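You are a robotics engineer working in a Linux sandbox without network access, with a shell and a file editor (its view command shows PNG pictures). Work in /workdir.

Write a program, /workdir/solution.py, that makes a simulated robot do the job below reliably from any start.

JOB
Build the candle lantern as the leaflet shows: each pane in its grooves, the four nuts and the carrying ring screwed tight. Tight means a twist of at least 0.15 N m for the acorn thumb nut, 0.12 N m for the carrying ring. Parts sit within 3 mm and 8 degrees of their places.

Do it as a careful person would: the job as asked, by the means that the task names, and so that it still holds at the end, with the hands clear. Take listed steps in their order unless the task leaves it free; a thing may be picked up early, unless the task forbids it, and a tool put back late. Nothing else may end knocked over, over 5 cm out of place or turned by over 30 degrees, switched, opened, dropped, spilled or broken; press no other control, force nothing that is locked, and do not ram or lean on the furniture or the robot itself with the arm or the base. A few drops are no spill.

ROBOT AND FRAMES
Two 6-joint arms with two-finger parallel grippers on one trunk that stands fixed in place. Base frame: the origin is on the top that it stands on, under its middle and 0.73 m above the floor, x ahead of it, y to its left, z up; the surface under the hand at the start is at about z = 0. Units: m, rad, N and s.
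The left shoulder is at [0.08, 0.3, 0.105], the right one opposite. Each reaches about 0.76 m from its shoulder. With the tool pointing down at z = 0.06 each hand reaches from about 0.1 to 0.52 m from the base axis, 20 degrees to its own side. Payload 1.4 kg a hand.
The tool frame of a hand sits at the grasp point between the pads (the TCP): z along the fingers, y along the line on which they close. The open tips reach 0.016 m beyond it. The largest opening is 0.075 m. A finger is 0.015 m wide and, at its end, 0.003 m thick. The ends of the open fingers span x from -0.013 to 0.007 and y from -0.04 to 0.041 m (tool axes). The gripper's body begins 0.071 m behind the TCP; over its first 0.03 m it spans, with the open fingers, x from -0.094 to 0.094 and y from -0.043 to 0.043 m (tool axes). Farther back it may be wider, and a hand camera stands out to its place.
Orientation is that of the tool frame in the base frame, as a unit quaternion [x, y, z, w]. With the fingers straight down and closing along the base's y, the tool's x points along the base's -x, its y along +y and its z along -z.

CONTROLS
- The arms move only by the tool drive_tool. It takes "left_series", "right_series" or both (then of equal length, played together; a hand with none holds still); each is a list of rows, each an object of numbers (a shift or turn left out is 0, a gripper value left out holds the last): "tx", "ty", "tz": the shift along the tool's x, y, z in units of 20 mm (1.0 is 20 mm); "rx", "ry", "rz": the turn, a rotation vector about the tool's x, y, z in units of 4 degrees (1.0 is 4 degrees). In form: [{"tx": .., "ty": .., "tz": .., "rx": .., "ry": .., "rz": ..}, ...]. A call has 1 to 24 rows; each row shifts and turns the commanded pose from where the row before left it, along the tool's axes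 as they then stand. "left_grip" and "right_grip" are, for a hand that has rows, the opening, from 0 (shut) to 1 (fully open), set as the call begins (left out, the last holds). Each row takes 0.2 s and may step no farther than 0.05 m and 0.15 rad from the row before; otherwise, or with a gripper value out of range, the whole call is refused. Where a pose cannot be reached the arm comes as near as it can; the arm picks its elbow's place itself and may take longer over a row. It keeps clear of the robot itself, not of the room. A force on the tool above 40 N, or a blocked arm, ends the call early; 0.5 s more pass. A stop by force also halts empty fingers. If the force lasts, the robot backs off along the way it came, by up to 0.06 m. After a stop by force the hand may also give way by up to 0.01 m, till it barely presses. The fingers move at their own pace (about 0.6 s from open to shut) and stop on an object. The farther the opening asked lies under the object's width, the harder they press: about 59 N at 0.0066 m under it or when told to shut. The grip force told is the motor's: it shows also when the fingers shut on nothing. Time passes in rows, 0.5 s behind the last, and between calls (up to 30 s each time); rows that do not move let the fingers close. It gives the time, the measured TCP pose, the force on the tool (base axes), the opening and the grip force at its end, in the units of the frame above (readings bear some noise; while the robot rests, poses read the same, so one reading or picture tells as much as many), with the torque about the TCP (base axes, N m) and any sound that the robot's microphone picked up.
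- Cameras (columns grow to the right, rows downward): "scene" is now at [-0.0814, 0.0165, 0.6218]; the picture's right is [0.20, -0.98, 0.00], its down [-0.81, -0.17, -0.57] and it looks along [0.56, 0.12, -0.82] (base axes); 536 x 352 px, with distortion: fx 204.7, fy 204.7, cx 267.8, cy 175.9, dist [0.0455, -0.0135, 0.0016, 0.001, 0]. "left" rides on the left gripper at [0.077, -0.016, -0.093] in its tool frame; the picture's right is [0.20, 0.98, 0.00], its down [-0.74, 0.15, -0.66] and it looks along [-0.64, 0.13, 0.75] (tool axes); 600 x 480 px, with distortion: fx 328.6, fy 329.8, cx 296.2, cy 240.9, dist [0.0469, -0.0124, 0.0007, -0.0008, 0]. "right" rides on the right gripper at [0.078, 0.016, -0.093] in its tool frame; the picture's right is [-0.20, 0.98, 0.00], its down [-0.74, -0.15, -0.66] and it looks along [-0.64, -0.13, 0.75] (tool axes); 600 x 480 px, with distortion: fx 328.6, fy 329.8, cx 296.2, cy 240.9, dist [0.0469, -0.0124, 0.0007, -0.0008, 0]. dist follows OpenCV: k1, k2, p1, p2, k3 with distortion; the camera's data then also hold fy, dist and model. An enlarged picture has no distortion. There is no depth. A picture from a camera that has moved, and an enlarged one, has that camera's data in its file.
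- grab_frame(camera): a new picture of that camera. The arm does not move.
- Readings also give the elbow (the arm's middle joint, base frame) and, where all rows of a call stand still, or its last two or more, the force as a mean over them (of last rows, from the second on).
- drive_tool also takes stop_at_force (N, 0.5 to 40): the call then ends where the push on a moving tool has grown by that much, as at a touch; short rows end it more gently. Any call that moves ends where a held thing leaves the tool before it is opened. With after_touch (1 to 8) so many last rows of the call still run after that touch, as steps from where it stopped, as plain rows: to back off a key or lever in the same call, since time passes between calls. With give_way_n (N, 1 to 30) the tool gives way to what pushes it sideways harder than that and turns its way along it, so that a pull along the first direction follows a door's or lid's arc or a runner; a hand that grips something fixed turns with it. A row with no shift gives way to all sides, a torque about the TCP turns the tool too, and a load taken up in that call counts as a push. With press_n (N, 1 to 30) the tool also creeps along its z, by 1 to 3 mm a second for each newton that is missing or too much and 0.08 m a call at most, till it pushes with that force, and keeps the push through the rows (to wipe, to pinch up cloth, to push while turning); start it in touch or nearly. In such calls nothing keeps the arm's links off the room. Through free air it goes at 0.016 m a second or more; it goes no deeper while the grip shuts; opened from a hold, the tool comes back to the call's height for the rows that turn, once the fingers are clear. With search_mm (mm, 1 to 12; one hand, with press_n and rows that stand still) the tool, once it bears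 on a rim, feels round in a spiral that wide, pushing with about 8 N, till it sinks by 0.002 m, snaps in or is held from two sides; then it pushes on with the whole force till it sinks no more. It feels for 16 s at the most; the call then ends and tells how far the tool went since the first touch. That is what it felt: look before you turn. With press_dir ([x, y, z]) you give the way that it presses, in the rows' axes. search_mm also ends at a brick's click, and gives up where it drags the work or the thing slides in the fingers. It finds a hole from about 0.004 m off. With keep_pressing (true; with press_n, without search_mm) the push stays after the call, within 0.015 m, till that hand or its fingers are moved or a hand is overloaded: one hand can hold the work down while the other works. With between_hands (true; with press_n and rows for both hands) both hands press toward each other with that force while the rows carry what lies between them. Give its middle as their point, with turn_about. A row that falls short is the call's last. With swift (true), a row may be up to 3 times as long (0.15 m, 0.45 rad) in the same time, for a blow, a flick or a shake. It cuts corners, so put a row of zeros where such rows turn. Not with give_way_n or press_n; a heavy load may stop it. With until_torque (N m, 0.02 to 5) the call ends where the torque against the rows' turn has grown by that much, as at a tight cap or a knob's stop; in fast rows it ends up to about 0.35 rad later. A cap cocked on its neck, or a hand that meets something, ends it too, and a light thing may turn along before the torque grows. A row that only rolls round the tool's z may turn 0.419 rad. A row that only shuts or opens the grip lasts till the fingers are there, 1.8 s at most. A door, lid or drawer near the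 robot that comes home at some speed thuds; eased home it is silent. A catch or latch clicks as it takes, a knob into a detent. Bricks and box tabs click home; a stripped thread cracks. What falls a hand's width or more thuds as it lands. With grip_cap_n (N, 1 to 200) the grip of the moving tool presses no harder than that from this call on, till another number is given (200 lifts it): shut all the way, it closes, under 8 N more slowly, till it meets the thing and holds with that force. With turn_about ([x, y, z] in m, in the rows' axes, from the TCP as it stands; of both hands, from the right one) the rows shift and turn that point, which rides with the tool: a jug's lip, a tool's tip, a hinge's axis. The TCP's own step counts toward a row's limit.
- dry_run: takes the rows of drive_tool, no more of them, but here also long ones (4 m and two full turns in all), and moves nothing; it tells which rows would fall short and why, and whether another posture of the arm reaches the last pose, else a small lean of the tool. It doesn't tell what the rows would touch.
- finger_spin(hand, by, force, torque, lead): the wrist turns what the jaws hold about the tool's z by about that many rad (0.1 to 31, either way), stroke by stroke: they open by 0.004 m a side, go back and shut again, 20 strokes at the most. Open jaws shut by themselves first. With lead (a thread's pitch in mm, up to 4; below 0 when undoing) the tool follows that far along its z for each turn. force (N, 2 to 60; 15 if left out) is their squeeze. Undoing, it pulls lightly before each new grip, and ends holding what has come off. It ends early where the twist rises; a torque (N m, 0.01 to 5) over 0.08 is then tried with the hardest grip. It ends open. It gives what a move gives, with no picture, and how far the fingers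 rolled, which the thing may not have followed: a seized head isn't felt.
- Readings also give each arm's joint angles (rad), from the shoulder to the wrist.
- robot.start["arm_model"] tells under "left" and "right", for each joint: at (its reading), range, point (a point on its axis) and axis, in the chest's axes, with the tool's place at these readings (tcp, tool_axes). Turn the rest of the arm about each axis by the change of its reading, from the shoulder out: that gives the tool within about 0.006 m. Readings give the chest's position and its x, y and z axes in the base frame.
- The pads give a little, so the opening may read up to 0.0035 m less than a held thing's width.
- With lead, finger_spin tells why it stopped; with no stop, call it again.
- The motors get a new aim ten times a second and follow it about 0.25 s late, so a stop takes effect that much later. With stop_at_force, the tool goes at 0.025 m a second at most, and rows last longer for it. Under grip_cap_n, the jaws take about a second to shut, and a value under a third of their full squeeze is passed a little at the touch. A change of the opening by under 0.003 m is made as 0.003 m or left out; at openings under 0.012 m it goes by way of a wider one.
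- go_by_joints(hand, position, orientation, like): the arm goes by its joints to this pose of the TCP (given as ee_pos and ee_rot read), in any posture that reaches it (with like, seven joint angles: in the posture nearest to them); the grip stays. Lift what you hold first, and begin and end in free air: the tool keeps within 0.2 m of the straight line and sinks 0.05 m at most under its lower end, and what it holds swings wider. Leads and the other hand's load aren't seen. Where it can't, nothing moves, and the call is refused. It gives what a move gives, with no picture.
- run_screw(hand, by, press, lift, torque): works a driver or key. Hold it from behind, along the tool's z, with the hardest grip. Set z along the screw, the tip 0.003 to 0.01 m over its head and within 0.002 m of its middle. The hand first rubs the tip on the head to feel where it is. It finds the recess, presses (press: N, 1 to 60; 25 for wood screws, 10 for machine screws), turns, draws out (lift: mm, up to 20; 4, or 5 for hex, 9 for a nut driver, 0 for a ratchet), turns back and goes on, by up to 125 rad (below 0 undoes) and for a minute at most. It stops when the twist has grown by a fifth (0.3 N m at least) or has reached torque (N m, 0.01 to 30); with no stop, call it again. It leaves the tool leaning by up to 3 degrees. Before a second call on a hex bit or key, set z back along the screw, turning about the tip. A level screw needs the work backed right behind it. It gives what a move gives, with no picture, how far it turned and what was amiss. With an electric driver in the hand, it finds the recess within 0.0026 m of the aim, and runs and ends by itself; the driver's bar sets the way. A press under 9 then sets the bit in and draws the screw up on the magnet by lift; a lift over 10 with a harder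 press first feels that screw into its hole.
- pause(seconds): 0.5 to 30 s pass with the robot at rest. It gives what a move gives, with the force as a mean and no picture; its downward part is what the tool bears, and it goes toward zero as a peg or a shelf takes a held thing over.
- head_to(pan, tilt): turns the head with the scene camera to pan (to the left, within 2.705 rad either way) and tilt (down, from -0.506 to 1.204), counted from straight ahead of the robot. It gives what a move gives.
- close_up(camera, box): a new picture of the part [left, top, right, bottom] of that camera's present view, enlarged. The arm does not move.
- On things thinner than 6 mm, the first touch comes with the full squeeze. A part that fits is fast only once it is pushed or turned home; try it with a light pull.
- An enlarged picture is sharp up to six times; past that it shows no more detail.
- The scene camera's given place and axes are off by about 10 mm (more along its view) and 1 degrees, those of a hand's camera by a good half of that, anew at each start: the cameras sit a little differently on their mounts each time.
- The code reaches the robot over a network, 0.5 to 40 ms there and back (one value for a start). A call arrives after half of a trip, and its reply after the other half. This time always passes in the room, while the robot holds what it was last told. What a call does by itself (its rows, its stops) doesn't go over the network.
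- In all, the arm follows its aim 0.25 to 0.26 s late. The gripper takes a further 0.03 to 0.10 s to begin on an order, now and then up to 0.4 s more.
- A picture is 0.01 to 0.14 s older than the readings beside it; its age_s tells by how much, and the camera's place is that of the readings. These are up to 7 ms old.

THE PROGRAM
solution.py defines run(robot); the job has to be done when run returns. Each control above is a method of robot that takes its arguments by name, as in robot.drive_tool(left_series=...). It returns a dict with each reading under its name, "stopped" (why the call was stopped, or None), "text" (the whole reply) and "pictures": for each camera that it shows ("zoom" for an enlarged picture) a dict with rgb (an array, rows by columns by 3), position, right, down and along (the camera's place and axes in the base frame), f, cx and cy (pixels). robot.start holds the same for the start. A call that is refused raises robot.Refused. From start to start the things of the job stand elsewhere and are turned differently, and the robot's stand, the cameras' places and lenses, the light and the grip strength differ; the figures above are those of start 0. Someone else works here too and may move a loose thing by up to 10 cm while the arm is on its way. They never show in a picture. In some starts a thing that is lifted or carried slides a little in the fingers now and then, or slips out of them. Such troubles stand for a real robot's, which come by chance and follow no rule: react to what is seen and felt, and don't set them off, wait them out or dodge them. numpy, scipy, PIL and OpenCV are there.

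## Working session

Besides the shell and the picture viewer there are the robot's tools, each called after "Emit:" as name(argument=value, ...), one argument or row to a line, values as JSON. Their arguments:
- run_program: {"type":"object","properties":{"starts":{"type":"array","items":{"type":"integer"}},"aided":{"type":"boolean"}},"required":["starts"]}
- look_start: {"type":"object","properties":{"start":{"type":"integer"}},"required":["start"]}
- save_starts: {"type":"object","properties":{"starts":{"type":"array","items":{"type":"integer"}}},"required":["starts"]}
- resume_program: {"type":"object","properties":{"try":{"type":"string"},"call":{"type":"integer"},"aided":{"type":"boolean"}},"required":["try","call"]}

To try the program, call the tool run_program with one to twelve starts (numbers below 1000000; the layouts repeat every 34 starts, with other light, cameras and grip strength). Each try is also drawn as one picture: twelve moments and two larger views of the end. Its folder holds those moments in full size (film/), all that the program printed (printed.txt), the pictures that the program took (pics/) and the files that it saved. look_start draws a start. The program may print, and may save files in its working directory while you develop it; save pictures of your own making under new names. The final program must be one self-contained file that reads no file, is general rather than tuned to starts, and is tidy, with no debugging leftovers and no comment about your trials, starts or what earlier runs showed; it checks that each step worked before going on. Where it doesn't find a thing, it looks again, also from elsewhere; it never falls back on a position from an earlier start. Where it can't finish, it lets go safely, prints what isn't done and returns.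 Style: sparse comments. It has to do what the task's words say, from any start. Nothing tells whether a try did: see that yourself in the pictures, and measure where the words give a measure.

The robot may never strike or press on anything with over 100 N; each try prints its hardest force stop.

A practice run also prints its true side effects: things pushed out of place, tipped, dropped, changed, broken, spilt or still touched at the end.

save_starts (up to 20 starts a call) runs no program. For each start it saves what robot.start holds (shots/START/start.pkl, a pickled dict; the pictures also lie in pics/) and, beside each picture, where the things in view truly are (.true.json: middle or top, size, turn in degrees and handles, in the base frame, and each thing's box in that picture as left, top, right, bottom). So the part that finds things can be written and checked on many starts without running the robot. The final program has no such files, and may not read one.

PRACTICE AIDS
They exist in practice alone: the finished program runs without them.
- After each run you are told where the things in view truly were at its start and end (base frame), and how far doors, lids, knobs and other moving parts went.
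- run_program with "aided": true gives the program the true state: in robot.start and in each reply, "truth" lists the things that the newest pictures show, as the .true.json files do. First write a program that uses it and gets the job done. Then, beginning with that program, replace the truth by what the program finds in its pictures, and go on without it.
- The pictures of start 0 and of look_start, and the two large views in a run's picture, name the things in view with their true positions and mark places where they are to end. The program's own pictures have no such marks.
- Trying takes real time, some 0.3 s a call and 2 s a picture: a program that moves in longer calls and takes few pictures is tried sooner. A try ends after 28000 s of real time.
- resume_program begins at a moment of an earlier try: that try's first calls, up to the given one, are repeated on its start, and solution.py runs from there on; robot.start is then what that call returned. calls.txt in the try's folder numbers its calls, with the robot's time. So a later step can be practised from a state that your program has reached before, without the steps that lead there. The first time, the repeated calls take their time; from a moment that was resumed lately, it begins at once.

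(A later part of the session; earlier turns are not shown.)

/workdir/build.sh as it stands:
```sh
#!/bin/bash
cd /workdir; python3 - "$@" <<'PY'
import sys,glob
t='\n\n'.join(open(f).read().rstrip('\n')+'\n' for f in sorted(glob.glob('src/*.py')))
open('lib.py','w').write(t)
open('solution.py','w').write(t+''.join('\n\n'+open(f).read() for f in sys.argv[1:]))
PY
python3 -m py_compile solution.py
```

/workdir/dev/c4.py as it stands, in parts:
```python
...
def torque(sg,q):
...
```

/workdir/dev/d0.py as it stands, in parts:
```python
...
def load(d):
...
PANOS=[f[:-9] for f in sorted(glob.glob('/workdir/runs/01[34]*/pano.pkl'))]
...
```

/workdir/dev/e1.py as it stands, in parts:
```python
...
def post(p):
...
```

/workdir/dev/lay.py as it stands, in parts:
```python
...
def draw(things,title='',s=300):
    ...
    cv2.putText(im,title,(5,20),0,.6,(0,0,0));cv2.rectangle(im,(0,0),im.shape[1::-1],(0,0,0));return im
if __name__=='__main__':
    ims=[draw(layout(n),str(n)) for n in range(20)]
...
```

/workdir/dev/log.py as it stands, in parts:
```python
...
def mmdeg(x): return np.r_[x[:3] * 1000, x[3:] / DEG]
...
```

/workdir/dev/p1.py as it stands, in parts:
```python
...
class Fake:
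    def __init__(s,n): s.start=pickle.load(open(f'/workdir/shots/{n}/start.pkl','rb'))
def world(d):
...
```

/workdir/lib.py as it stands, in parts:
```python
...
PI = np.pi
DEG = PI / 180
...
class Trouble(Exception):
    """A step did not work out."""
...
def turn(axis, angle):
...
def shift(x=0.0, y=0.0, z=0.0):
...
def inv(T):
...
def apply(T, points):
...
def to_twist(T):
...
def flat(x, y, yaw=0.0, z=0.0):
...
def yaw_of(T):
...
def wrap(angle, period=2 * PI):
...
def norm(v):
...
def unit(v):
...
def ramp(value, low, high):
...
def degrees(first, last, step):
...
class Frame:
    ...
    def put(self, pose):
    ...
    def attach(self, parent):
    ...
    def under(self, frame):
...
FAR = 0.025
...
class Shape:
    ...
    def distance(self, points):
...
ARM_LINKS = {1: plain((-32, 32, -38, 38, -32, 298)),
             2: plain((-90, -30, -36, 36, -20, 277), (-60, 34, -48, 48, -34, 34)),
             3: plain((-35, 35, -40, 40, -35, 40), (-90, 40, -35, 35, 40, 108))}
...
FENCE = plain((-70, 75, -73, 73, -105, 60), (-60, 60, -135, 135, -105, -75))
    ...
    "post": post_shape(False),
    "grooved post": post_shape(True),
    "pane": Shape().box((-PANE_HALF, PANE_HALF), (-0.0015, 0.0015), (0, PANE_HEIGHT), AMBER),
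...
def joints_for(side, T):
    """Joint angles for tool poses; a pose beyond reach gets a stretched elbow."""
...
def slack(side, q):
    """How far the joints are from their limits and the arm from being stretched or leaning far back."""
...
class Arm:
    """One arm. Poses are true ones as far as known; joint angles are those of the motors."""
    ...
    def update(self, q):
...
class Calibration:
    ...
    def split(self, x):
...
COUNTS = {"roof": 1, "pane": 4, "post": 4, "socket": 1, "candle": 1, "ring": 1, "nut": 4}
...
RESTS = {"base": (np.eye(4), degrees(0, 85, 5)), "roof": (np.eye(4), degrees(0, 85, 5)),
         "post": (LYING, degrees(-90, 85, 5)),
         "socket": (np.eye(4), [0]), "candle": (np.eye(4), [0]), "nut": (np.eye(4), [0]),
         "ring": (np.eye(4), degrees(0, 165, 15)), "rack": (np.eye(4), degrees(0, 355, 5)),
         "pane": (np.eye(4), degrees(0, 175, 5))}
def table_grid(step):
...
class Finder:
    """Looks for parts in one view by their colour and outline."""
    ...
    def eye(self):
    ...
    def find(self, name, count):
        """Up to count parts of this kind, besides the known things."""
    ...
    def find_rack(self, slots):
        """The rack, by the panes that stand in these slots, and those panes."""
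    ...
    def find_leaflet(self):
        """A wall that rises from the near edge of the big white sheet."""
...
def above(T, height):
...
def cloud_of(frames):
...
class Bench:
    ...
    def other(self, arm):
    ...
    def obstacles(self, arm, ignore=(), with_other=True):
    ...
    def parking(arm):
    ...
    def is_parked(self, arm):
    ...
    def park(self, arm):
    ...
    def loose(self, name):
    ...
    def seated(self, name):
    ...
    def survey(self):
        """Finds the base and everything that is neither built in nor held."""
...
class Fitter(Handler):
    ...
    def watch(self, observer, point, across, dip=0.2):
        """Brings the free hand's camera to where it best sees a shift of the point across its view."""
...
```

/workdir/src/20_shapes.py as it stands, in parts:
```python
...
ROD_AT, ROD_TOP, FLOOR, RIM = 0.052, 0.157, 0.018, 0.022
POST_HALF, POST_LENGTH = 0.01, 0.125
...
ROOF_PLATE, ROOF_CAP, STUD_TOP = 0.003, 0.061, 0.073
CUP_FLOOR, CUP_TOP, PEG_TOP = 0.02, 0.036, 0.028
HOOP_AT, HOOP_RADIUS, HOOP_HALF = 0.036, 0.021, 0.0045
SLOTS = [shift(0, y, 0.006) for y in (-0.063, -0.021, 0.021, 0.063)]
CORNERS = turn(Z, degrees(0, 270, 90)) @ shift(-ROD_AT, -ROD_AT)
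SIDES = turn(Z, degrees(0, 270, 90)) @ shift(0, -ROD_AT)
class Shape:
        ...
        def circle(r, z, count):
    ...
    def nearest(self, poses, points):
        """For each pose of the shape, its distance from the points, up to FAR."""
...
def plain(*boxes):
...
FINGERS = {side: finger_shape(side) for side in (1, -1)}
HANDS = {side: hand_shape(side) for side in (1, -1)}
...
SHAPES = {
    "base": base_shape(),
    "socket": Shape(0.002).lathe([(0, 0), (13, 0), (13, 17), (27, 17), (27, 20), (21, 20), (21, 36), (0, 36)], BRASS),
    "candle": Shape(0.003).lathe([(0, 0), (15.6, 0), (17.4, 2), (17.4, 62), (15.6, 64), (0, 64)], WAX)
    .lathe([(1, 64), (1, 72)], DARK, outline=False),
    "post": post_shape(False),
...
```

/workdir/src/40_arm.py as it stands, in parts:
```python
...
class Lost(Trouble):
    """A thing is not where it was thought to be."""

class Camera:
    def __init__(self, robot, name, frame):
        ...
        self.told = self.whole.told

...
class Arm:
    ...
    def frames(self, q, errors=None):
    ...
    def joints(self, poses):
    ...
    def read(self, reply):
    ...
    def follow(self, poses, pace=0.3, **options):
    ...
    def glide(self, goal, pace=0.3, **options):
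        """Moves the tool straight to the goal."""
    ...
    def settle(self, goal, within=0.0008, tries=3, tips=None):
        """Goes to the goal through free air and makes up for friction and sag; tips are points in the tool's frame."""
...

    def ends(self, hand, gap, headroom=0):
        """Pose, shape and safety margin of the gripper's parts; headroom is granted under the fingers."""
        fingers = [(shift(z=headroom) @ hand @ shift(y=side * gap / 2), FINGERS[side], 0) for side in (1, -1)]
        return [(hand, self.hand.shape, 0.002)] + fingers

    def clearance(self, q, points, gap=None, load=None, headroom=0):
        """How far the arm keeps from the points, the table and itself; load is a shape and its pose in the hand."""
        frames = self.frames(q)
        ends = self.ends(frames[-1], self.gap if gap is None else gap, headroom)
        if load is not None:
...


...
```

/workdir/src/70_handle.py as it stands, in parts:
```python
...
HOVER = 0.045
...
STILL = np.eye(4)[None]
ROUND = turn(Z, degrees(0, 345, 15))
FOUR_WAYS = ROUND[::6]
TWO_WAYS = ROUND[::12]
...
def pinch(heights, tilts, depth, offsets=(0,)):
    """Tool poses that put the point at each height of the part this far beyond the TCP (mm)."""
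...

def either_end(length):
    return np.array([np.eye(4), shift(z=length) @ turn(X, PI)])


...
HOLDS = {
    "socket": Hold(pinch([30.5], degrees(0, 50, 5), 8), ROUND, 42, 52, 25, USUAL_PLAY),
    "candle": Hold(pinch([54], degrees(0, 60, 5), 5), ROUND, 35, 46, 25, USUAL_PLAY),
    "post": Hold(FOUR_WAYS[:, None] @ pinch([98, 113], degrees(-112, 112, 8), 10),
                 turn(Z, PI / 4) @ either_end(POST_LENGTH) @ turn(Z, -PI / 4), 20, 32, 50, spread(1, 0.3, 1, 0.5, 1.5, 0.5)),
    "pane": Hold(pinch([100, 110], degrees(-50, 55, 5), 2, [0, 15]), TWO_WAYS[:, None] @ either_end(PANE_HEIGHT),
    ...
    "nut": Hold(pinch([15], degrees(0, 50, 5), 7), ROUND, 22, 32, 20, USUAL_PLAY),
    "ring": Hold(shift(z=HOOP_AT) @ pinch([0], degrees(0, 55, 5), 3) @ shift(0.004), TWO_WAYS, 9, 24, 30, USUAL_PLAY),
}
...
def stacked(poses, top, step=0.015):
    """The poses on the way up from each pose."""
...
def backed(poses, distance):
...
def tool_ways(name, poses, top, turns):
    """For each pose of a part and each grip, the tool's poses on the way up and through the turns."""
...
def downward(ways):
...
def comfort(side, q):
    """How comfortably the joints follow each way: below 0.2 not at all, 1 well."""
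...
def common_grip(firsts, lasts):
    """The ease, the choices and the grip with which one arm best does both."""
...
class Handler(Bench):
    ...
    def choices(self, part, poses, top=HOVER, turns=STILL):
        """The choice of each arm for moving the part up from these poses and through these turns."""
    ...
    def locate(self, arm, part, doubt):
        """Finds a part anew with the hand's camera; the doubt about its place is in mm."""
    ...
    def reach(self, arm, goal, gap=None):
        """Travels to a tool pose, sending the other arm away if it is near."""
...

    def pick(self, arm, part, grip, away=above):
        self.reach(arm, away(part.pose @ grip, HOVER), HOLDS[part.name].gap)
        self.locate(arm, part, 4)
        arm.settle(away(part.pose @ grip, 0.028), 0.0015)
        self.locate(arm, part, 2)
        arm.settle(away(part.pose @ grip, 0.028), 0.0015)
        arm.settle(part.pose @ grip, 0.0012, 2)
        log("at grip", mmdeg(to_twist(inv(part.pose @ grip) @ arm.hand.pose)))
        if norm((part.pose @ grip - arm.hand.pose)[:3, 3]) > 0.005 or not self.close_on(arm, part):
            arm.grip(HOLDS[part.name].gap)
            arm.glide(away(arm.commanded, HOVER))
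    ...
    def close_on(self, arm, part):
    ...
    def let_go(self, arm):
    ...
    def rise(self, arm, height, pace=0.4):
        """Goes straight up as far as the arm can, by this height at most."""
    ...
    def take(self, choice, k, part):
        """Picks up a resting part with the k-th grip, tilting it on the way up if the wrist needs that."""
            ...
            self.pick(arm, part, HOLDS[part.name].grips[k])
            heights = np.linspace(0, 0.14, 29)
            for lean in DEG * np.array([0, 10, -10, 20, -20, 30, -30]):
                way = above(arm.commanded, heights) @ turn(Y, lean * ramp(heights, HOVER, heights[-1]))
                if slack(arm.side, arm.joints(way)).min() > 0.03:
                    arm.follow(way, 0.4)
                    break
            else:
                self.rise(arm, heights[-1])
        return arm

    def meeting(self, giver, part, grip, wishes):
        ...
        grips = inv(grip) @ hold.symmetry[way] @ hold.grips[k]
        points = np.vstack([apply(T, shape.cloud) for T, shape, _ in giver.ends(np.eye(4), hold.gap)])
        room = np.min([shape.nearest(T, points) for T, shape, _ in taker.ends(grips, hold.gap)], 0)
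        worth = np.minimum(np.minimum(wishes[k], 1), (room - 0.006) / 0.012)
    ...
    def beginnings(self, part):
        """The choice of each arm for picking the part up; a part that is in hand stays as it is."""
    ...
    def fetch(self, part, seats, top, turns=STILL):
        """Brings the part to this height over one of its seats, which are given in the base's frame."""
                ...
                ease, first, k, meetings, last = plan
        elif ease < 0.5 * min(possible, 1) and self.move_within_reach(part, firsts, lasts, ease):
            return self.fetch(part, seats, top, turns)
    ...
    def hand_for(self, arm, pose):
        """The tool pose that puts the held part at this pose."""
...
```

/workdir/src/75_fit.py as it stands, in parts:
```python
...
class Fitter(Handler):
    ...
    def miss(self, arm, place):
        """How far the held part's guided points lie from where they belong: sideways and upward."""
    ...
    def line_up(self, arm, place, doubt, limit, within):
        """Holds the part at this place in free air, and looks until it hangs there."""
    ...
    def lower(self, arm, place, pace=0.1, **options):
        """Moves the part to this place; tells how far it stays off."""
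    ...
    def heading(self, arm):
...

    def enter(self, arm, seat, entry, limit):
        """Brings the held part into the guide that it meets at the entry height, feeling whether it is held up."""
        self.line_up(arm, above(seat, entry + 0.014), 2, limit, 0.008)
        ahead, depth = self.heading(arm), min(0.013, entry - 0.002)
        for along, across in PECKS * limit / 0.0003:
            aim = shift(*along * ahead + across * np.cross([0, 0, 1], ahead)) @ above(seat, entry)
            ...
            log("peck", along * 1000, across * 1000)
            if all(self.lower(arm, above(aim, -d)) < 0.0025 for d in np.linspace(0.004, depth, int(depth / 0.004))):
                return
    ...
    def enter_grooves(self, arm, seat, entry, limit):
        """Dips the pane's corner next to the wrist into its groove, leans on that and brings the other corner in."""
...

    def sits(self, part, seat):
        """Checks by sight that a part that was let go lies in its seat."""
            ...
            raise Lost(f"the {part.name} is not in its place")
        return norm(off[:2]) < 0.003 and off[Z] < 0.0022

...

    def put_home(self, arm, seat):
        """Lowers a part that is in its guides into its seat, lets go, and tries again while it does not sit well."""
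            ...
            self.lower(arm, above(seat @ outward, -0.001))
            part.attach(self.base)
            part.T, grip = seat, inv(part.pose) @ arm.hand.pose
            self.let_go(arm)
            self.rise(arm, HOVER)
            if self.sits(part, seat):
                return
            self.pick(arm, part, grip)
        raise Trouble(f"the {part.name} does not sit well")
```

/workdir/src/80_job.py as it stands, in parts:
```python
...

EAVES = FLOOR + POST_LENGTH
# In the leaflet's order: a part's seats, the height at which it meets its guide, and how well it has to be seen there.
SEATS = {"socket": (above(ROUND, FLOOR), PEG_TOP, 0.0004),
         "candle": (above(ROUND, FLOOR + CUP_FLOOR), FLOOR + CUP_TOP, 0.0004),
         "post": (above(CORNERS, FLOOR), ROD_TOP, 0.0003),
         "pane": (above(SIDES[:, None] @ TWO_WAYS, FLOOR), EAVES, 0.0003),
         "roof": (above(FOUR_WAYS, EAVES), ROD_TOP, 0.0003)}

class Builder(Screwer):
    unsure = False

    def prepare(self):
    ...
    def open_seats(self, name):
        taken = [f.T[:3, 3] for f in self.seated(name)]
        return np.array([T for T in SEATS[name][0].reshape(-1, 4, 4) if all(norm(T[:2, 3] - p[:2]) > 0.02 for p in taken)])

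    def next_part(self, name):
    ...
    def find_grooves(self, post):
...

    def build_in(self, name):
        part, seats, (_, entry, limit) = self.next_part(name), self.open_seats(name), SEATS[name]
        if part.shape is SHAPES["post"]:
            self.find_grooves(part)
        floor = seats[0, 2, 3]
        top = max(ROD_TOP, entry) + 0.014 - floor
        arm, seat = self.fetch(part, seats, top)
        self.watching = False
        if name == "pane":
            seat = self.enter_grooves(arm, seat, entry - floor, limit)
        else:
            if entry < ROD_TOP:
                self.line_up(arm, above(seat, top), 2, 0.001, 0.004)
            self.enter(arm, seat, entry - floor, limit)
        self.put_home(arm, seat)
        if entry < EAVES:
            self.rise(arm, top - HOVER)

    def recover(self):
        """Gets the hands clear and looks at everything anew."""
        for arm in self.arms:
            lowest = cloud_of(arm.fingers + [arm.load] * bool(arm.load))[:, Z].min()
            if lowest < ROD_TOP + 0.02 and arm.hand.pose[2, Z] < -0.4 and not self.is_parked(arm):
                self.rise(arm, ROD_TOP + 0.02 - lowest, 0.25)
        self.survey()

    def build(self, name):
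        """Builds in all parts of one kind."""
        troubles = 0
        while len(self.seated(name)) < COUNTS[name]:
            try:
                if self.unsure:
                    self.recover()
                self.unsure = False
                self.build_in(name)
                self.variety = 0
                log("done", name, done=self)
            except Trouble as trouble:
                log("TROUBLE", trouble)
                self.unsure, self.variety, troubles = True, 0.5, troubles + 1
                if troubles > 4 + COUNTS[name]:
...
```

```bash
cd /workdir && python3 - <<'E'
def sub(f,a,b):
    s=open(f).read(); assert s.count(a)==1,(f,a,s.count(a)); open(f,'w').write(s.replace(a,b))
h='src/70_handle.py'
sub(h,'''    def pick(self, arm, part, grip, away=above):
        self.reach(arm, away(part.pose @ grip, HOVER), HOLDS[part.name].gap)
        self.locate(arm, part, 4)
        arm.settle(away(part.pose @ grip, 0.028), 0.0015)
        self.locate(arm, part, 2)
        arm.settle(away(part.pose @ grip, 0.028), 0.0015)
        arm.settle(part.pose @ grip, 0.0012, 2)
        log("at grip", mmdeg(to_twist(inv(part.pose @ grip) @ arm.hand.pose)))
        if norm((part.pose @ grip - arm.hand.pose)[:3, 3]) > 0.005 or not self.close_on(arm, part):
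''','''    def approach(self, arm, part, grip, gap, away=above):
        """Brings the open fingers around the part by sight; tells whether they got there."""
        self.reach(arm, away(part.pose @ grip, HOVER), gap)
        for doubt in (4, 2):
            self.locate(arm, part, doubt)
            arm.settle(away(part.pose @ grip, 0.028), 0.0015)
        arm.settle(part.pose @ grip, 0.0012, 2)
        log("at grip", mmdeg(to_twist(inv(part.pose @ grip) @ arm.hand.pose)))
        return norm((part.pose @ grip - arm.hand.pose)[:3, 3]) < 0.005

    def pick(self, arm, part, grip, away=above):
        if not (self.approach(arm, part, grip, HOLDS[part.name].gap, away) and self.close_on(arm, part)):
''')
sub(h,'''            heights = np.linspace(0, 0.14, 29)
            for lean in DEG * np.array([0, 10, -10, 20, -20, 30, -30]):
                way = above(arm.commanded, heights) @ turn(Y, lean * ramp(heights, HOVER, heights[-1]))
                if slack(arm.side, arm.joints(way)).min() > 0.03:
                    arm.follow(way, 0.4)
                    break
            else:
                self.rise(arm, heights[-1])
        return arm
''','''            heights, leans = np.linspace(0, 0.14, 29), DEG * np.array([0, 10, -10, 20, -20, 30, -30])
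            ways = above(arm.commanded, heights) @ turn(Y, np.outer(leans, ramp(heights, HOVER, heights[-1])))
            good = self.ease(arm, ways[:, 10::2], arm.gap, ()) > 0.201
            if good.any():
                arm.follow(ways[good.argmax()], 0.4)
            else:
                self.rise(arm, heights[-1])
        return arm

    def free_spots(self, part, taken):
        """Places on the table where the part keeps well away from everything, and from these points."""
        spots = table_grid(0.025)
        spots = spots[(abs(spots[:, X] - 0.31) < 0.2) & (abs(spots[:, Y]) < 0.46)]
        others = [f for f in self.things if f is not part] + [self.mast] + [arm.pedestal for arm in self.arms]
        points = np.r_[cloud_of(others)[::3], taken]
        room = (cdist(spots[:, :2], points[:, :2]) - 0.3 * np.minimum(points[:, Z], 0.15)).min(1)
        size = norm((apply(part.pose, part.shape.corners) - apply(part.pose, part.shape.core))[:, :2]).max()
        return spots[room > min(size + 0.03, np.sort(room)[-10])]

    def relocate(self, part, least=0.2, lasts=None, taken=np.zeros((0, 3))):
        """Moves a part to a free spot from where it can go on to one of the last choices, if that is easy enough."""
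        hold, spots, options = HOLDS[part.name], self.free_spots(part, taken), []
        for first in self.beginnings(part):
            for k in np.argsort(-first.ease)[:min(3, np.sum(first.ease > least))]:
                rest = RESTS[part.name][0] if first.arm.load is part else first.poses[k]
                rest = shift(*-apply(rest, part.shape.core)[:2]) @ rest
                x, y, _ = self.rng.choice(spots, 200).T
                poses = flat(x, y, self.rng.uniform(-PI, PI, len(x))) @ rest
                ease = self.ease(first.arm, stacked(poses @ hold.grips[k], HOVER, 0.025), hold.gap, [part])
                rating = np.minimum(ease, min(first.ease[k], 1)) - 0.6 * norm((poses[:, :2, 3] - (0.3, 0)) * (1, 0.5))
                options += [(rating[i], first, k, poses[i]) for i in np.argsort(-rating)[:8] if ease[i] > least]
        best, plan = least, None
        for _, first, k, pose in sorted(options, key=lambda option: -option[0])[:16]:
            onward = common_grip(self.choices(part, pose @ hold.symmetry), lasts)[0] if lasts else 1
            if min(onward, 0.8) > best:
                best, plan = onward, (first, k, pose)
        log("relocate", part.name, best, plan and plan[2][:2, 3])
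        if plan:
            first, k, pose = plan
            self.set_down(self.take(first, k, part), pose)
        return plan is not None

    def set_down(self, arm, pose):
        part = arm.load
        self.reach(arm, self.hand_for(arm, above(pose, HOVER)))
        arm.settle(self.hand_for(arm, above(pose, 0.008)), 0.001)
        arm.glide(self.hand_for(arm, above(pose, -0.002)), 0.1)
        self.let_go(arm)
        part.put(pose)
        self.rise(arm, HOVER)
''')
sub(h,'''self.move_within_reach(part, firsts, lasts, ease):''','''self.relocate(part, max(1.3 * ease, 0.2), lasts):''')
f='src/75_fit.py'
sub(f,'''    def enter(self, arm, seat, entry, limit):
        """Brings the held part into the guide that it meets at the entry height, feeling whether it is held up."""
        self.line_up(arm, above(seat, entry + 0.014), 2, limit, 0.008)
        ahead, depth = self.heading(arm), min(0.013, entry - 0.002)
''','''    def enter(self, arm, seat, entry, limit, depths):
        """Brings the held part into the guide that it meets at the entry height, feeling whether it is held up."""
        self.line_up(arm, above(seat, entry + 0.014), 2, limit, 0.008)
        ahead = self.heading(arm)
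''')
sub(f,'''            if all(self.lower(arm, above(aim, -d)) < 0.0025 for d in np.linspace(0.004, depth, int(depth / 0.004))):''',
'''            if all(self.lower(arm, above(aim, -depth)) < 0.0025 + max(0, depth - entry) for depth in depths):''')
sub(f,'''    def sits(self, part, seat):''','''    def sits(self, part, seat, within=0.0022):''')
sub(f,'''off[Z] < 0.0022''','''off[Z] < within''')
sub(f,'''    def put_home(self, arm, seat):''','''    def leave(self, arm, seat):
        """Lets the part go in its seat and tells whether it sits well."""
        part = arm.load
        part.attach(self.base)
        part.T = seat
        self.let_go(arm)
        self.rise(arm, HOVER)
        return self.sits(part, seat)

    def put_home(self, arm, seat):''')
sub(f,'''            part.attach(self.base)
            part.T, grip = seat, inv(part.pose) @ arm.hand.pose
            self.let_go(arm)
            self.rise(arm, HOVER)
            if self.sits(part, seat):
                return
''','''            grip = inv(part.pose) @ arm.hand.pose
            if self.leave(arm, seat):
                return
''')
E
cat > src/77_screw.py <<'E'
# -------------------------------------------------------- screwing parts on

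THREAD, PITCH = 0.006, 0.001
FIRST_TURN = turn(Z, -degrees(0, 60, 30))
STROKE_ANGLES = degrees(0, 355, 5)
# The grips for turning, an opening that clears the part all round, and the angle after which it can be gripped again.
TURNING = {"nut": (pinch([15], degrees(15, 50, 5), 7), 0.032, 1e-3),
           "ring": (hoop_pinch(degrees(40, 70, 5)), 0.058, PI / 2)}


def longest_run(good):
    """First index and length of the longest run of true values around a circle."""
    lengths = np.cumprod([np.roll(good, -k) for k in range(len(good))], 0).sum(0)
    return lengths.argmax(), lengths.max()


class Strokes:
    """Turns a part clockwise with a hand that swings to and fro between two angles about the part's axis."""

    def __init__(self, arm, part, grip, first, last, at):
        self.arm, self.part, self.grip, self.axis = arm, part, grip, part.pose
        self.first, self.last, self.at = first, last, at
        self.turned = 0
        self.depth = part.T[2, 3] - SEAT_HEIGHT[part.name]

    def swing(self, angle, pace, **options):
        sunk = min(self.turned / (2 * PI) * PITCH, max(self.depth, 0))
        way = above(self.axis, -sunk) @ turn(Z, -np.linspace(self.at, angle, 30)) @ self.grip
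        stopped = self.arm.follow(way, pace, **options)
        self.at = angle - wrap(angle + yaw_of(inv(self.axis) @ self.arm.hand.pose @ inv(self.grip)))
        return stopped

    def stroke(self, force, torque, pace, most):
        """One stroke; tells the angle after which the twist stopped it, if it did."""
        _, gap, period = TURNING[self.part.name]
        begin = self.first + (self.turned - self.first) % period
        if self.swing(begin, 1.0):
            raise Trouble(f"the hand is held up at the {self.part.name}")
        self.arm.grip(0, force)
        gripped = 0.005 < self.arm.gap < gap - 0.006
        before = self.arm.gap, self.arm.torque[2]
        stopped = gripped and self.swing(min(self.last, begin + most), pace, until_torque=torque)
        self.turned += self.at - begin
        log("stroke", force, round(before[0] * 1000, 1), round((self.at - begin) / DEG), round(self.turned / 2 / PI, 2), bool(stopped), before[1], self.arm.torque[2], self.arm.force)
        self.arm.grip(gap)
        if not gripped:
            raise Lost(f"the fingers missed the {self.part.name}")
        return self.at - begin if stopped else np.inf

    def run_down(self):
        """Turns lightly until the part is snug, then firmly, until a light twist no longer moves it."""
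        while self.turned < 2 * PI * (self.depth / PITCH + 3):
            while self.stroke(15, 0.1, 1.0, PI) < np.inf:
                self.stroke(59, 0.3, 0.3, 45 * DEG)
                if self.stroke(15, 0.1, 1.0, PI) < 25 * DEG:
                    return True
        return False


class Screwer(Fitter):
    """Starts the nuts and the ring on their threads and tightens them."""

    def start_thread(self, arm, seat):
        part = arm.load
        arm.follow(self.hand_for(arm, self.base.pose @ above(seat, -0.002) @ turn(Z, -degrees(0, 60, 5))), 0.5, until_torque=0.15)
        self.miss(arm, seat)
        if not self.leave(arm, seat @ turn(Z, yaw_of(inv(self.base.pose @ seat) @ part.pose))):
            log("start_thread: sits badly")

    def plan_strokes(self, part):
        """The arm, the grip, the two angles of the longest stroke, and the angle at which to come and go."""
        grips, gap, period = TURNING[part.name]
        plans = []
        for arm, grip in itertools.product(self.arms, grips):
            tools = part.pose @ turn(Z, -STROKE_ANGLES) @ grip
            ease = self.ease(arm, above(tools[:, None], np.array([-THREAD, 0])), gap, [part])
            first, count = longest_run(ease > 0.35)
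            angles = STROKE_ANGLES[1] * (first + np.arange(count))
            if count > 1 and angles[-1] - angles[0] > period + 9 * DEG:
                entry = self.ease(arm, stacked(np.roll(tools, -first, 0)[:count], HOVER), gap, [part])
                worth = min(angles[-1] - angles[0], period + 20 * DEG if period > 1 else PI) - 0.3 * np.arccos(-grip[2, 2])
                plans.append((worth * (entry.max() > 0.2), arm, grip, angles[0], angles[-1], angles[entry.argmax()]))
        if not plans or max(plan[0] for plan in plans) <= 0:
            raise Trouble(f"no arm can turn the {part.name}")
        return max(plans, key=lambda plan: plan[0])[1:]

    def tighten(self, part):
        seat = flat(*part.T[:2, 3], yaw_of(part.T), SEAT_HEIGHT[part.name])
        part.T = above(seat, part.T[2, 3] - seat[2, 3])
        arm, grip, first, last, entry = self.plan_strokes(part)
        log("strokes", arm.name, np.arccos(-grip[2, 2]) / DEG, (last - first) / DEG, (entry - first) / DEG, part.T[2, 3] - seat[2, 3])
        if not self.approach(arm, part, turn(Z, -entry) @ grip, TURNING[part.name][1]):
            raise Lost(f"the fingers missed the {part.name}")
        strokes = Strokes(arm, part, grip, first, last, entry)
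        try:
            tight = strokes.run_down()
            strokes.swing(entry, 1.0)
        finally:
            part.T = above(part.T, -min(strokes.turned / (2 * PI) * PITCH, strokes.depth)) @ turn(Z, -strokes.turned)
        self.rise(arm, HOVER)
        if not (self.sits(part, seat @ turn(Z, -strokes.turned), 0.0013) and tight):
            raise Trouble(f"the {part.name} does not go tight")
E
cat > src/78_site.py <<'E'
# ------------------------------------------------------ the lantern's place

class Step:
    """A step of the leaflet: its seats, each in all its equal turns, and how its parts get there."""

    def __init__(self, seats, height, guide_top, limit, turns=STILL):
        self.seats, self.limit, self.turns = above(seats, height), limit, turns
        self.entry, self.top = guide_top - height, max(ROD_TOP, guide_top) + 0.014 - height
        depth = min(0.013, self.entry + 0.002 if len(turns) > 1 else self.entry - 0.002)
        self.depths = np.linspace(depth, 0.004, int(depth / 0.004))[::-1]


STEPS = {"socket": Step(ROUND[None], FLOOR, PEG_TOP, 0.0004),
         "candle": Step(ROUND[None], FLOOR + CUP_FLOOR, FLOOR + CUP_TOP, 0.0004),
         "post": Step(CORNERS[:, None], FLOOR, ROD_TOP, 0.0003),
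         "pane": Step(SIDES[:, None] @ TWO_WAYS, FLOOR, EAVES, 0.0003),
         "roof": Step(FOUR_WAYS[None], EAVES, ROD_TOP, 0.0003),
         "nut": Step(CORNERS[:, None] @ ROUND, SEAT_HEIGHT["nut"] + THREAD, ROD_TOP, 0.0003, FIRST_TURN),
         "ring": Step(ROUND[None], SEAT_HEIGHT["ring"] + THREAD, EAVES + STUD_TOP, 0.0003, FIRST_TURN)}
WALLS = plain((-66, 66, -66, 66, 0, 150), (-25, 25, -25, 25, 150, 205))
ROD_GRIPS = (ROUND[:, None] @ pinch([70, 110], degrees(35, 60, 5), 5)).reshape(-1, 4, 4)
ROD_GAP = 0.028
DRAG_RADIUS = 0.074


@functools.cache
def hardest_tasks():
    """For each seat on the lantern's rim, the tool's ways to it that keep clear of the lantern, in the base's frame."""
    built, tasks = [Frame("base", shape=SHAPES["base"])], []
    for name, step in STEPS.items():
        parts = [Frame(name, T, shape=SHAPES[name]) for T in step.seats[:, 0]]
        if len(parts) == 4:
            ways, points = tool_ways(name, step.seats[0], step.top, step.turns), cloud_of(built + parts[1:])
            ways = ways[downward(ways)]
            tools = ways.reshape(-1, 4, 4)
            room = [shape.nearest(T, points) - margin for side in (1, -1)
                    for T, shape, margin in gripper(side, tools, HOLDS[name].gap, 0.008)]
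            ways = ways[np.min(room, 0).reshape(len(ways), -1).min(1) > 0.006]
            tasks += list(FOUR_WAYS[:, None, None] @ ways[:, [0, ways.shape[1] // 2, -1]])
        built += parts
    return tasks


def site_rating(pose):
    """How comfortably the arms do the hardest step with the base at this pose."""
    return min(max(comfort(side, joints_for(side, pose @ ways)).max() for side in (1, -1)) for ways in hardest_tasks())


def dragged(pose, rods, pulls, steps=10):
    """The poses that the base goes through when rods (given in its frame) are pulled straight."""
    poses = [np.tile(pose, (len(rods), 1, 1))]
    for _ in range(steps):
        lever = (poses[-1][:, :3, :3] @ rods[:, :3, 3:])[..., 0]
        spin = np.cross(lever, pulls / steps) / (DRAG_RADIUS ** 2 + 2 * ROD_AT ** 2)
        x, y, _ = (poses[-1][:, :3, 3] + pulls / steps - np.cross(spin, lever)).T
        poses.append(flat(x, y, yaw_of(poses[-1]) + spin[:, Z]))
    return np.stack(poses, 1)


class Arranger(Screwer):
    """Slides the base to where the arms reach all round it, and clears the table next to it."""

    def in_the_way(self, way):
        things = [f for f in self.things if not f.under(self.base)]
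        rooms = [self.base.shape.nearest(way, cloud_of([f])) for f in things]
        return [f for f, room in zip(things, rooms) if room.min() < min(0.008, room[0] - 0.002)]

    def rod_grip(self, way, rod):
        """The ease, the arm and the grip for dragging the base along this way."""
        grips, plans = rod @ ROD_GRIPS, []
        for arm in self.arms:
            ease = self.ease(arm, backed(way[0] @ grips[:, None], np.array([0, HOVER / 2, HOVER])), ROD_GAP, ())
            some = np.flatnonzero(ease > 0.3)
            ways = backed(way[[5, -1, -1]] @ grips[some, None], np.array([0, 0, HOVER]))
            ease[some] = np.minimum(ease[some], self.ease(arm, ways, ROD_GAP, [self.base]))
            k = np.argmax(np.minimum(ease, 0.8) - 3 * grips[:, 2, 3] * (ease > 0.5) + 0.4 * (ease > 0.5) + 0.05 * ease)
            plans.append((ease[k], arm, grips[k]))
        return max(plans, key=lambda plan: plan[0])

    def plan_drag(self):
        """The cheapest drag to a good place: the base's way, the things in it, the arm and its grip."""
        count = 2500
        rods = self.rng.choice(CORNERS, count)
        ways = dragged(self.base.T, rods, self.rng.normal(size=(count, 3)) * self.rng.uniform(0.01, 0.13, (count, 1)) * [1, 1, 0])
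        x, y = ways[:, -1, :2, 3].T
        lengths = norm((ways[:, -1] - ways[:, 0])[:, :2, 3]) + 0.05 * abs(wrap(yaw_of(ways[:, -1]) - yaw_of(ways[:, 0])))
        best, plan = 0.5, None
        for k in np.argsort(lengths):
            if abs(x[k] - 0.265) > 0.075 or abs(y[k]) > 0.12 or lengths[k] > best:
                continue
            cost = lengths[k]
            for twist in (0, 6 * DEG, -6 * DEG):
                cost = max(cost, lengths[k] + 0.4 * (0.75 - site_rating(ways[k, -1] @ turn(Z, twist))))
                if cost > min(best, lengths[k] + 0.08):
                    break
            else:
                blockers = self.in_the_way(ways[k])
                cost += sum(0.06 if f.name in HOLDS and f.name != "pane" else 1 for f in blockers)
                if cost < best - 0.003:
                    ease, arm, grip = self.rod_grip(ways[k], rods[k])
                    if ease > 0.4:
                        best, plan = cost, (ways[k], blockers, arm, grip)
        return plan

    def drag(self, arm, way, grip):
        base = self.base
        if self.approach(arm, base, grip, ROD_GAP, backed):
            arm.grip(0, 30)
            if 0.002 < arm.gap < 0.008:
                arm.follow(base.T @ inv(way[0]) @ way @ grip, 0.15, stop_at_force=30)
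                log("dragged", arm.force, mmdeg(to_twist(inv(way[-1] @ grip) @ arm.hand.pose)))
                base.T = way[norm((way @ grip - arm.hand.pose)[:, :3, 3]).argmin()]
                arm.glide(arm.hand.pose)
            arm.grip(ROD_GAP)
        arm.glide(backed(arm.commanded, HOVER))

    def place_base(self):
        for attempt in range(4):
            log("site", site_rating(self.base.T), self.base.T[:2, 3], yaw_of(self.base.T) / DEG)
            plan = site_rating(self.base.T) < 0.55 - 0.1 * attempt and self.plan_drag()
            if not plan:
                return
            way, blockers, arm, grip = plan
            log("drag", way[-1, :2, 3], yaw_of(way[-1]) / DEG, [f.name for f in blockers], arm.name, grip[2, 3])
            for part in blockers:
                self.relocate(part, taken=apply(way[::5], WALLS.cloud[::3]).reshape(-1, 3))
            self.drag(arm, way, grip)
            self.survey()

    def make_room(self):
        """Moves away the parts that would be hard to reach once the lantern's walls are up."""
        walls = Frame("walls", self.base.T, shape=WALLS)
        for part in self.loose("roof") + self.loose("nut") + self.loose("ring"):
            self.things.append(walls)
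            later = max(c.ease.max() for c in self.beginnings(part))
            self.things.remove(walls)
            log("room", part.name, later)
            if later < 0.45:
                self.relocate(part, max(1.3 * later, 0.2), taken=cloud_of([walls]))
E
python3 - <<'E'
import os; os.chdir('/workdir')
def sub(f,a,b):
    s=open(f).read(); assert s.count(a)==1,(f,a,s.count(a)); open(f,'w').write(s.replace(a,b))
h='src/70_handle.py'
sub(h,'''def either_end(length):''','''def hoop_pinch(tilts):
    return shift(z=HOOP_AT) @ pinch([0], tilts, 3) @ shift(0.004)


def either_end(length):''')
sub(h,'''shift(z=HOOP_AT) @ pinch([0], degrees(0, 55, 5), 3) @ shift(0.004), TWO_WAYS''','''hoop_pinch(degrees(0, 55, 5)), TWO_WAYS''')
sub('src/20_shapes.py','''SLOTS = [''','''EAVES = FLOOR + POST_LENGTH
SEAT_HEIGHT = {"nut": EAVES + ROOF_PLATE, "ring": EAVES + ROOF_CAP}
SLOTS = [''')
a='src/40_arm.py'
sub(a,'''    def ends(self, hand, gap, headroom=0):
        """Pose, shape and safety margin of the gripper's parts; headroom is granted under the fingers."""
        fingers = [(shift(z=headroom) @ hand @ shift(y=side * gap / 2), FINGERS[side], 0) for side in (1, -1)]
        return [(hand, self.hand.shape, 0.002)] + fingers

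''','')
sub(a,'''class Camera:''','''def gripper(side, hand, gap, headroom=0):
    """Pose, shape and safety margin of a gripper's parts; headroom is granted under the fingers."""
    fingers = [(shift(z=headroom) @ hand @ shift(y=s * gap / 2), FINGERS[s], 0) for s in (1, -1)]
    return [(hand, HANDS[side], 0.002)] + fingers


class Camera:''')
sub(a,'self.ends(frames[-1],','gripper(self.side, frames[-1],')
sub(h,'giver.ends(np.eye(4)','gripper(giver.side, np.eye(4)')
sub(h,'taker.ends(grips','gripper(taker.side, grips')
j='src/80_job.py'
s=open(j).read()
s=s[:s.index('EAVES = FLOOR')]+s[s.index('class Builder(Screwer)'):]
s=s.replace('class Builder(Screwer):\n    unsure = False\n','''class Builder(Arranger):
    def __init__(self, robot):
        super().__init__(robot)
        self.unsure, self.tight = False, []
''')
s=s.replace('''        return np.array([T for T in SEATS[name][0].reshape(-1, 4, 4) if all(norm(T[:2, 3] - p[:2]) > 0.02 for p in taken)])''',
'''        return np.concatenate([T for T in STEPS[name].seats if all(norm(T[0, :2, 3] - p[:2]) > 0.02 for p in taken)])''')
s=s[:s.index('    def build_in(self')]+'''    def build_in(self, name):
        part, step = self.next_part(name), STEPS[name]
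        if part.shape is SHAPES["post"]:
            self.find_grooves(part)
        arm, seat = self.fetch(part, self.open_seats(name), step.top, step.turns)
        self.watching = False
        deep = step.top - step.entry > 0.05
        if name == "pane":
            seat = self.enter_grooves(arm, seat, step.entry, step.limit)
        else:
            if deep:
                self.line_up(arm, above(seat, step.top), 2, 0.001, 0.004)
            self.enter(arm, seat, step.entry, step.limit, step.depths)
        if name in TURNING:
            self.start_thread(arm, seat)
        else:
            self.put_home(arm, seat)
        if deep:
            self.rise(arm, step.top - HOVER)

    def recover(self):
        """Gets the hands clear and looks at everything anew."""
        for arm in self.arms:
            lowest = cloud_of(arm.fingers + [arm.load] * bool(arm.load))[:, Z].min()
            if lowest < ROD_TOP + 0.02 and arm.hand.pose[2, Z] < -0.4 and not self.is_parked(arm):
                self.rise(arm, ROD_TOP + 0.02 - lowest, 0.25)
        self.survey()

    def persist(self, action, *arguments):
        """Tries an action several times, looking at everything anew after each trouble."""
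        for attempt in range(6):
            try:
                if self.unsure:
                    self.recover()
                self.unsure = False
                action(*arguments)
                self.variety = 0
                log("done", action.__name__, done=self)
                return
            except Trouble as trouble:
                log("TROUBLE", trouble)
                self.unsure, self.variety = True, 0.5
                if attempt == 5:
                    raise

    def finished(self, name):
        return [f for f in self.seated(name) if name not in TURNING or f in self.tight]

    def advance(self, name):
        """Builds in one more part of this kind, or tightens one."""
        slack_parts = [f for f in self.seated(name) if f not in self.finished(name)]
        if slack_parts:
            self.tighten(slack_parts[0])
            self.tight.append(slack_parts[0])
        elif len(self.seated(name)) < COUNTS[name]:
            self.build_in(name)

    def build(self):
        if not self.seated("socket"):
            self.persist(self.place_base)
        for name in STEPS:
            if name == "post" and not self.seated(name):
                self.persist(self.make_room)
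            while len(self.finished(name)) < COUNTS[name]:
                self.persist(self.advance, name)
        for arm in self.arms:
            self.persist(self.park, arm)
'''
open(j,'w').write(s)
E
./build.sh
```

```text
(no output)
```

```bash
cd /workdir && python3 - <<'E'
def sub(f,a,b):
    s=open(f).read(); assert s.count(a)==1,(f,a,s.count(a)); open(f,'w').write(s.replace(a,b))
sub('src/78_site.py','k = np.argmax(np.minimum(ease, 0.8) - 3 * grips[:, 2, 3] * (ease > 0.5) + 0.4 * (ease > 0.5) + 0.05 * ease)','k = np.argmax(np.minimum(ease, 0.8) - 3 * grips[:, 2, 3] + 0.05 * ease)')
sub('src/70_handle.py','''            if min(onward, 0.8) > best:
                best, plan = onward, (first, k, pose)
''','''            if onward > best:
                best, plan = onward, (first, k, pose)
            if plan and best > (0.8 * min(1, max(last.ease.max() for last in lasts)) if lasts else 0):
                break
''')
E
cat > dev/fake.py <<'E'
"""Kinematic dry run of the whole program with perfect sight."""
from lay import *
import lib,time,sys,os,traceback
VERB=os.environ.get('V');OUT=[]
def log(*a,**k):
    if VERB and a[0] not in('settle','miss','peck','stroke','slot','gripped','at grip'):print(*[round(float(x),2) if isinstance(x,(float,np.floating)) else x for x in a])
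    if a[0]=='plan':OUT.append('%s%s%.1f'%(a[1][:2],a[3][0].upper(),a[2]))
    if a[0]=='passes':OUT[-1]+='>%.1f'%a[1]
    if a[0]=='relocate':OUT.append('(mv %s %.1f)'%(a[1],a[2]))
    if a[0]=='drag':OUT.append('(drag %d,%d)'%(1000*norm(a[1]-B[0].base.T[:2,3]),wrap(a[2]*DEG-yaw_of(B[0].base.T))/DEG))
    if a[0]=='site':OUT.append('site%.2f'%a[1])
    if a[0]=='strokes':OUT.append('s%d'%a[3])
    if a[0]=='TROUBLE':OUT.append('!!'+str(a[1]))
lib.log=log;lib.mmdeg=lambda x:np.r_[x[:3]*1000,x[3:]/DEG];B=[None]
class Robot:
    def __init__(s,n):s.start=pickle.load(open(f'/workdir/shots/{n}/start.pkl','rb'));s.t=0;s.turned={}
def send(arm,path,gap=None,**o):
    b=B[0];b.robot.t+=.5+.2*len(path);arm.aim=np.array(path[-1]);arm.update(arm.aim)
    if slack(arm.side,np.array(path)).min()<-.02:OUT.append('!!slack%.2f'%slack(arm.side,np.array(path)).min())
    if gap is not None:
        if gap==0:
            p=apply(arm.hand.pose,[0,0,.005]);f=min(b.things,key=lambda f:norm(cloud_of([f])-p).min()-.02*(f.name in('ring','nut','socket','candle')))
            gap=.0055 if f.name=='base' else HOLDS[f.name].width if f.name in HOLDS else 0
        arm.gap=gap;arm.squeeze=10
        for finger,side in zip(arm.fingers,(1,-1)):finger.T=shift(y=side*gap/2)
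Arm.send=send
_sw=Strokes.swing
def swing(s,angle,pace,**o):
    if o and s.turned>2*PI*5.8:return 'stop'
    return _sw(s,angle,pace,**o)
Strokes.swing=swing
def inspect(b,arm,doubt,limit):
    if not b.watching and limit<.0005:b.watching=b.watch(b.other(arm),arm.load.pose[:3,3],np.cross([0,0,1],unit(arm.hand.pose[:3,1])))
    return True
def grooves(b,post):
    m=apply(post.pose,post.shape.core);b.watch(b.left if m[Y]>0 else b.right,m,post.pose[:3,Z],.7);post.T=post.T@FOUR_WAYS[b.rng.integers(4)];post.shape=SHAPES['grooved post']
Builder.locate=lambda *a:None;Builder.inspect=inspect;Builder.sits=lambda *a:True;Builder.find_grooves=grooves
Builder.survey=lambda b:[b.park(a) for a in b.arms]
def world(d,spin=0):
    v,th,D=load(d);b=B[0]=Builder(Robot(d.split('start')[-1]))
    for a in b.arms:a.update(b.parking(a));a.aim=a.q
    b.base=[t for t in th if t.name=='base'][0];F=Finder(v,[])
    th=[t for t in th if t.name not in('ring','pane')];F.known+=th
    b.things=th+F.find_leaflet()+F.find_rack(SLOTS)+F.find('ring',1);b.base.T=b.base.T@turn(Z,spin*DEG);OUT.clear()
    return b
if __name__=='__main__':
  for d in PANOS:
    n=d.split('start')[-1]
    if n not in sys.argv[1:]:continue
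    b=world(d,float(os.environ.get('SPIN',0)));t0=time.process_time();before=draw(b.things,n)
    try:b.build()
    except Exception:OUT.append(traceback.format_exc()[-400:])
    print(n,' '.join(OUT),'sim %ds cpu %ds'%(b.robot.t,time.process_time()-t0),flush=True)
E
./build.sh; ls -d runs/01[34]*; V=1 timeout 500 python3 dev/fake.py 7 2>&1 | cut -c1-600 | tail -70
```

```text
runs/013_start11
runs/013_start14
runs/013_start3
runs/013_start5
runs/014_start0
runs/014_start10
runs/014_start13
runs/014_start16
runs/014_start17
runs/014_start18
runs/014_start2
runs/014_start4
runs/014_start7
runs/014_start9
guess rack 0.81 0.63 [ 0.35 -0.5 ]
guess rack 0.74 0.63 [ 0.35 -0.5 ]
guess rack 0.55 0.62 [ 0.35 -0.5 ]
guess ring 0.61 0.97 [ 0.42 -0.26]
guess ring 0.48 0.47 [0.14 0.04]
guess ring 0.47 0.48 [ 0.08 -0.2 ]
guess ring 0.46 0.53 [0.22 0.06]
site -0.61 [ 0.23 -0.16] 168.0
drag [ 0.24 -0.07] 140.0 [] left 0.07
dragged [-0.8 -0.3  0.5] [ 0.  0. -0.  0.  0. -0.]
site 0.82 [ 0.24 -0.07] 140.0
done place_base
plan socket 0.68 left [np.float64(0.8), np.float64(0.56), np.float64(0.71), np.float64(0.73)]
done advance
plan candle 1.05 left [np.float64(1.52), np.float64(1.52), np.float64(1.07), np.float64(0.92)]
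done advance
room roof 1.52
room nut 0.19
relocate nut 1 [ 0.3  -0.23]
room nut 1.18
room nut 1.06
room nut 1.18
room ring 1.52
done make_room
plan post 0.17 left [np.float64(1.01), np.float64(0.0), np.float64(1.09), np.float64(0.93)]
passes 0.93
done advance
plan post 0.0 left [np.float64(1.01), np.float64(0.15), np.float64(1.09), np.float64(0.72)]
passes 0.72
done advance
plan post 0.22 right [np.float64(0.99), np.float64(0.91), np.float64(1.09), np.float64(0.7)]
passes 0.74
done advance
plan post 0.0 left [np.float64(0.2), np.float64(0.1), np.float64(0.32), np.float64(0.0)]
passes 0
TROUBLE no arm can bring the post to its place
plan post 0.0 left [np.float64(0.2), np.float64(0.1), np.float64(0.32), np.float64(0.0)]
passes 0
TROUBLE no arm can bring the post to its place
plan post 0.0 left [np.float64(0.2), np.float64(0.1), np.float64(0.32), np.float64(0.0)]
passes 0
TROUBLE no arm can bring the post to its place
plan post 0.0 left [np.float64(0.2), np.float64(0.1), np.float64(0.32), np.float64(0.0)]
passes 0
TROUBLE no arm can bring the post to its place
plan post 0.0 left [np.float64(0.2), np.float64(0.1), np.float64(0.32), np.float64(0.0)]
passes 0
TROUBLE no arm can bring the post to its place
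plan post 0.0 left [np.float64(0.2), np.float64(0.1), np.float64(0.32), np.float64(0.0)]
passes 0
TROUBLE no arm can bring the post to its place
7 site-0.61 (drag 91,-28) site0.82 soL0.7 caL1.1 (mv nut 1.0) poL0.2>0.9 poL0.0>0.7 poR0.2>0.7 poL0.0>0.0 !!no arm can bring the post to its place poL0.0>0.0 !!no arm can bring the post to its place poL0.0>0.0 !!no arm can bring the post to its place poL0.0>0.0 !!no arm can bring the post to its place poL0.0>0.0 !!no arm can bring the post to its place poL0.0>0.0 !!no arm can bring the post to its place ame)
    ~~~~~~~~~~~~~^^^^^^
  File "/workdir/lib.py", line 2230, in build_in
    arm, seat = self.fetch(part, self.open_seats(name), step.top, step.turns)
                ~~~~~~~~~~^^^^^^^^^^^^^^^^^^^^^^^^^^^^^^^^^^^^^^^^^^^^^^^^^^^
  File "/workdir/lib.py", line 1728, in fetch
    raise Trouble(f"no arm can bring the {part.name} to its place")
lib.Trouble: no arm can bring the post to its place
 sim 347s cpu 10s
```

```bash
cd /workdir && cat > dev/p8.py <<'E'
from fake import *
def parts(arm,q,points,gap):
    frames=arm.frames(q);R={}
    for k,shape in ARM_LINKS.items():R['L%d'%k]=(shape.nearest(frames[k],points)-.008)*FAR/(FAR-.008)
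    for n,(T,shape,m) in zip('hff',gripper(arm.side,frames[-1],gap,.008)):
        c=apply(T,shape.corners)
        for key,v in(('things',shape.nearest(T,points)-m),('fence',shape.nearest(T,apply(arm.pedestal.pose,FENCE.cloud))-m),('table',c[...,2].min(1)-m),('self',ARM_LINKS[1].distance(apply(inv(frames[1]),c)).min(1))):R[n+key]=np.minimum(R.get(n+key,1),v)
    return {k:round(v.min()*1000) for k,v in R.items() if v.min()<.012}
b=world([d for d in PANOS if d.endswith('start7')][0]);b.base.T=flat(.24,-.07,140*DEG)
b.things=[b.base]+[Frame(n,T,b.base,SHAPES[n]) for n in('socket','candle','post') for T in STEPS[n].seats[:,0]]
for p in b.seated('post'):
    W=tool_ways('post',p.pose[None],.153,STILL);W=W[downward(W)]
    for arm in b.arms:
        q=arm.joints(W);c=comfort(arm.side,q);e=b.ease(arm,W,.032,[p])
        print(p.pose[:2,3].round(2),arm.name,e.max().round(2),[(c[k].round(2),round(np.arccos(-W[k,0,2,2])/DEG),parts(arm,q[k],b.obstacles(arm,[p],False),.032)) for k in np.argsort(-c)[:4]])
E
python3 dev/p8.py | sed 's/np.float64//g'
```

```text
[ 0.31 -0.06] left 0.46 [((1.5), 56, {'hthings': 3}), ((1.5), 48, {'hthings': 3}), ((1.5), 48, {'hthings': 1}), ((1.5), 56, {'hthings': 3})]
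[ 0.31 -0.06] right 0.7 [((1.5), 48, {'hthings': 1}), ((1.5), 48, {'hthings': 3}), ((1.45), 56, {'hthings': 3}), ((1.44), 56, {'hthings': 3})]
[0.23 0.  ] left 1.09 [((1.5), 48, {}), ((1.5), 56, {}), ((1.5), 48, {}), ((1.5), 56, {})]
[0.23 0.  ] right 0.7 [((1.5), 56, {'hthings': 3}), ((1.5), 48, {'hthings': 3}), ((1.5), 48, {'hthings': 1}), ((1.5), 56, {'hthings': 3})]
[ 0.17 -0.08] left 0.43 [((1.5), 56, {'hthings': -1}), ((1.5), 56, {'hthings': -1}), ((1.42), 48, {'hthings': 1}), ((1.18), 48, {'hthings': 1})]
[ 0.17 -0.08] right 0.89 [((0.89), 40, {}), ((0.71), 40, {}), ((0.47), 48, {}), ((0.45), 48, {})]
[ 0.25 -0.14] left 0.32 [((1.5), 56, {'hthings': 3}), ((1.5), 56, {'hthings': 3}), ((0.92), 48, {'hthings': 1}), ((0.38), 48, {'hthings': 3})]
[ 0.25 -0.14] right -0.06 [((0.78), 40, {'hfence': -10}), ((0.75), 40, {'hfence': -10}), ((0.44), 32, {'hfence': -6}), ((0.35), 48, {'hfence': -10})]
```

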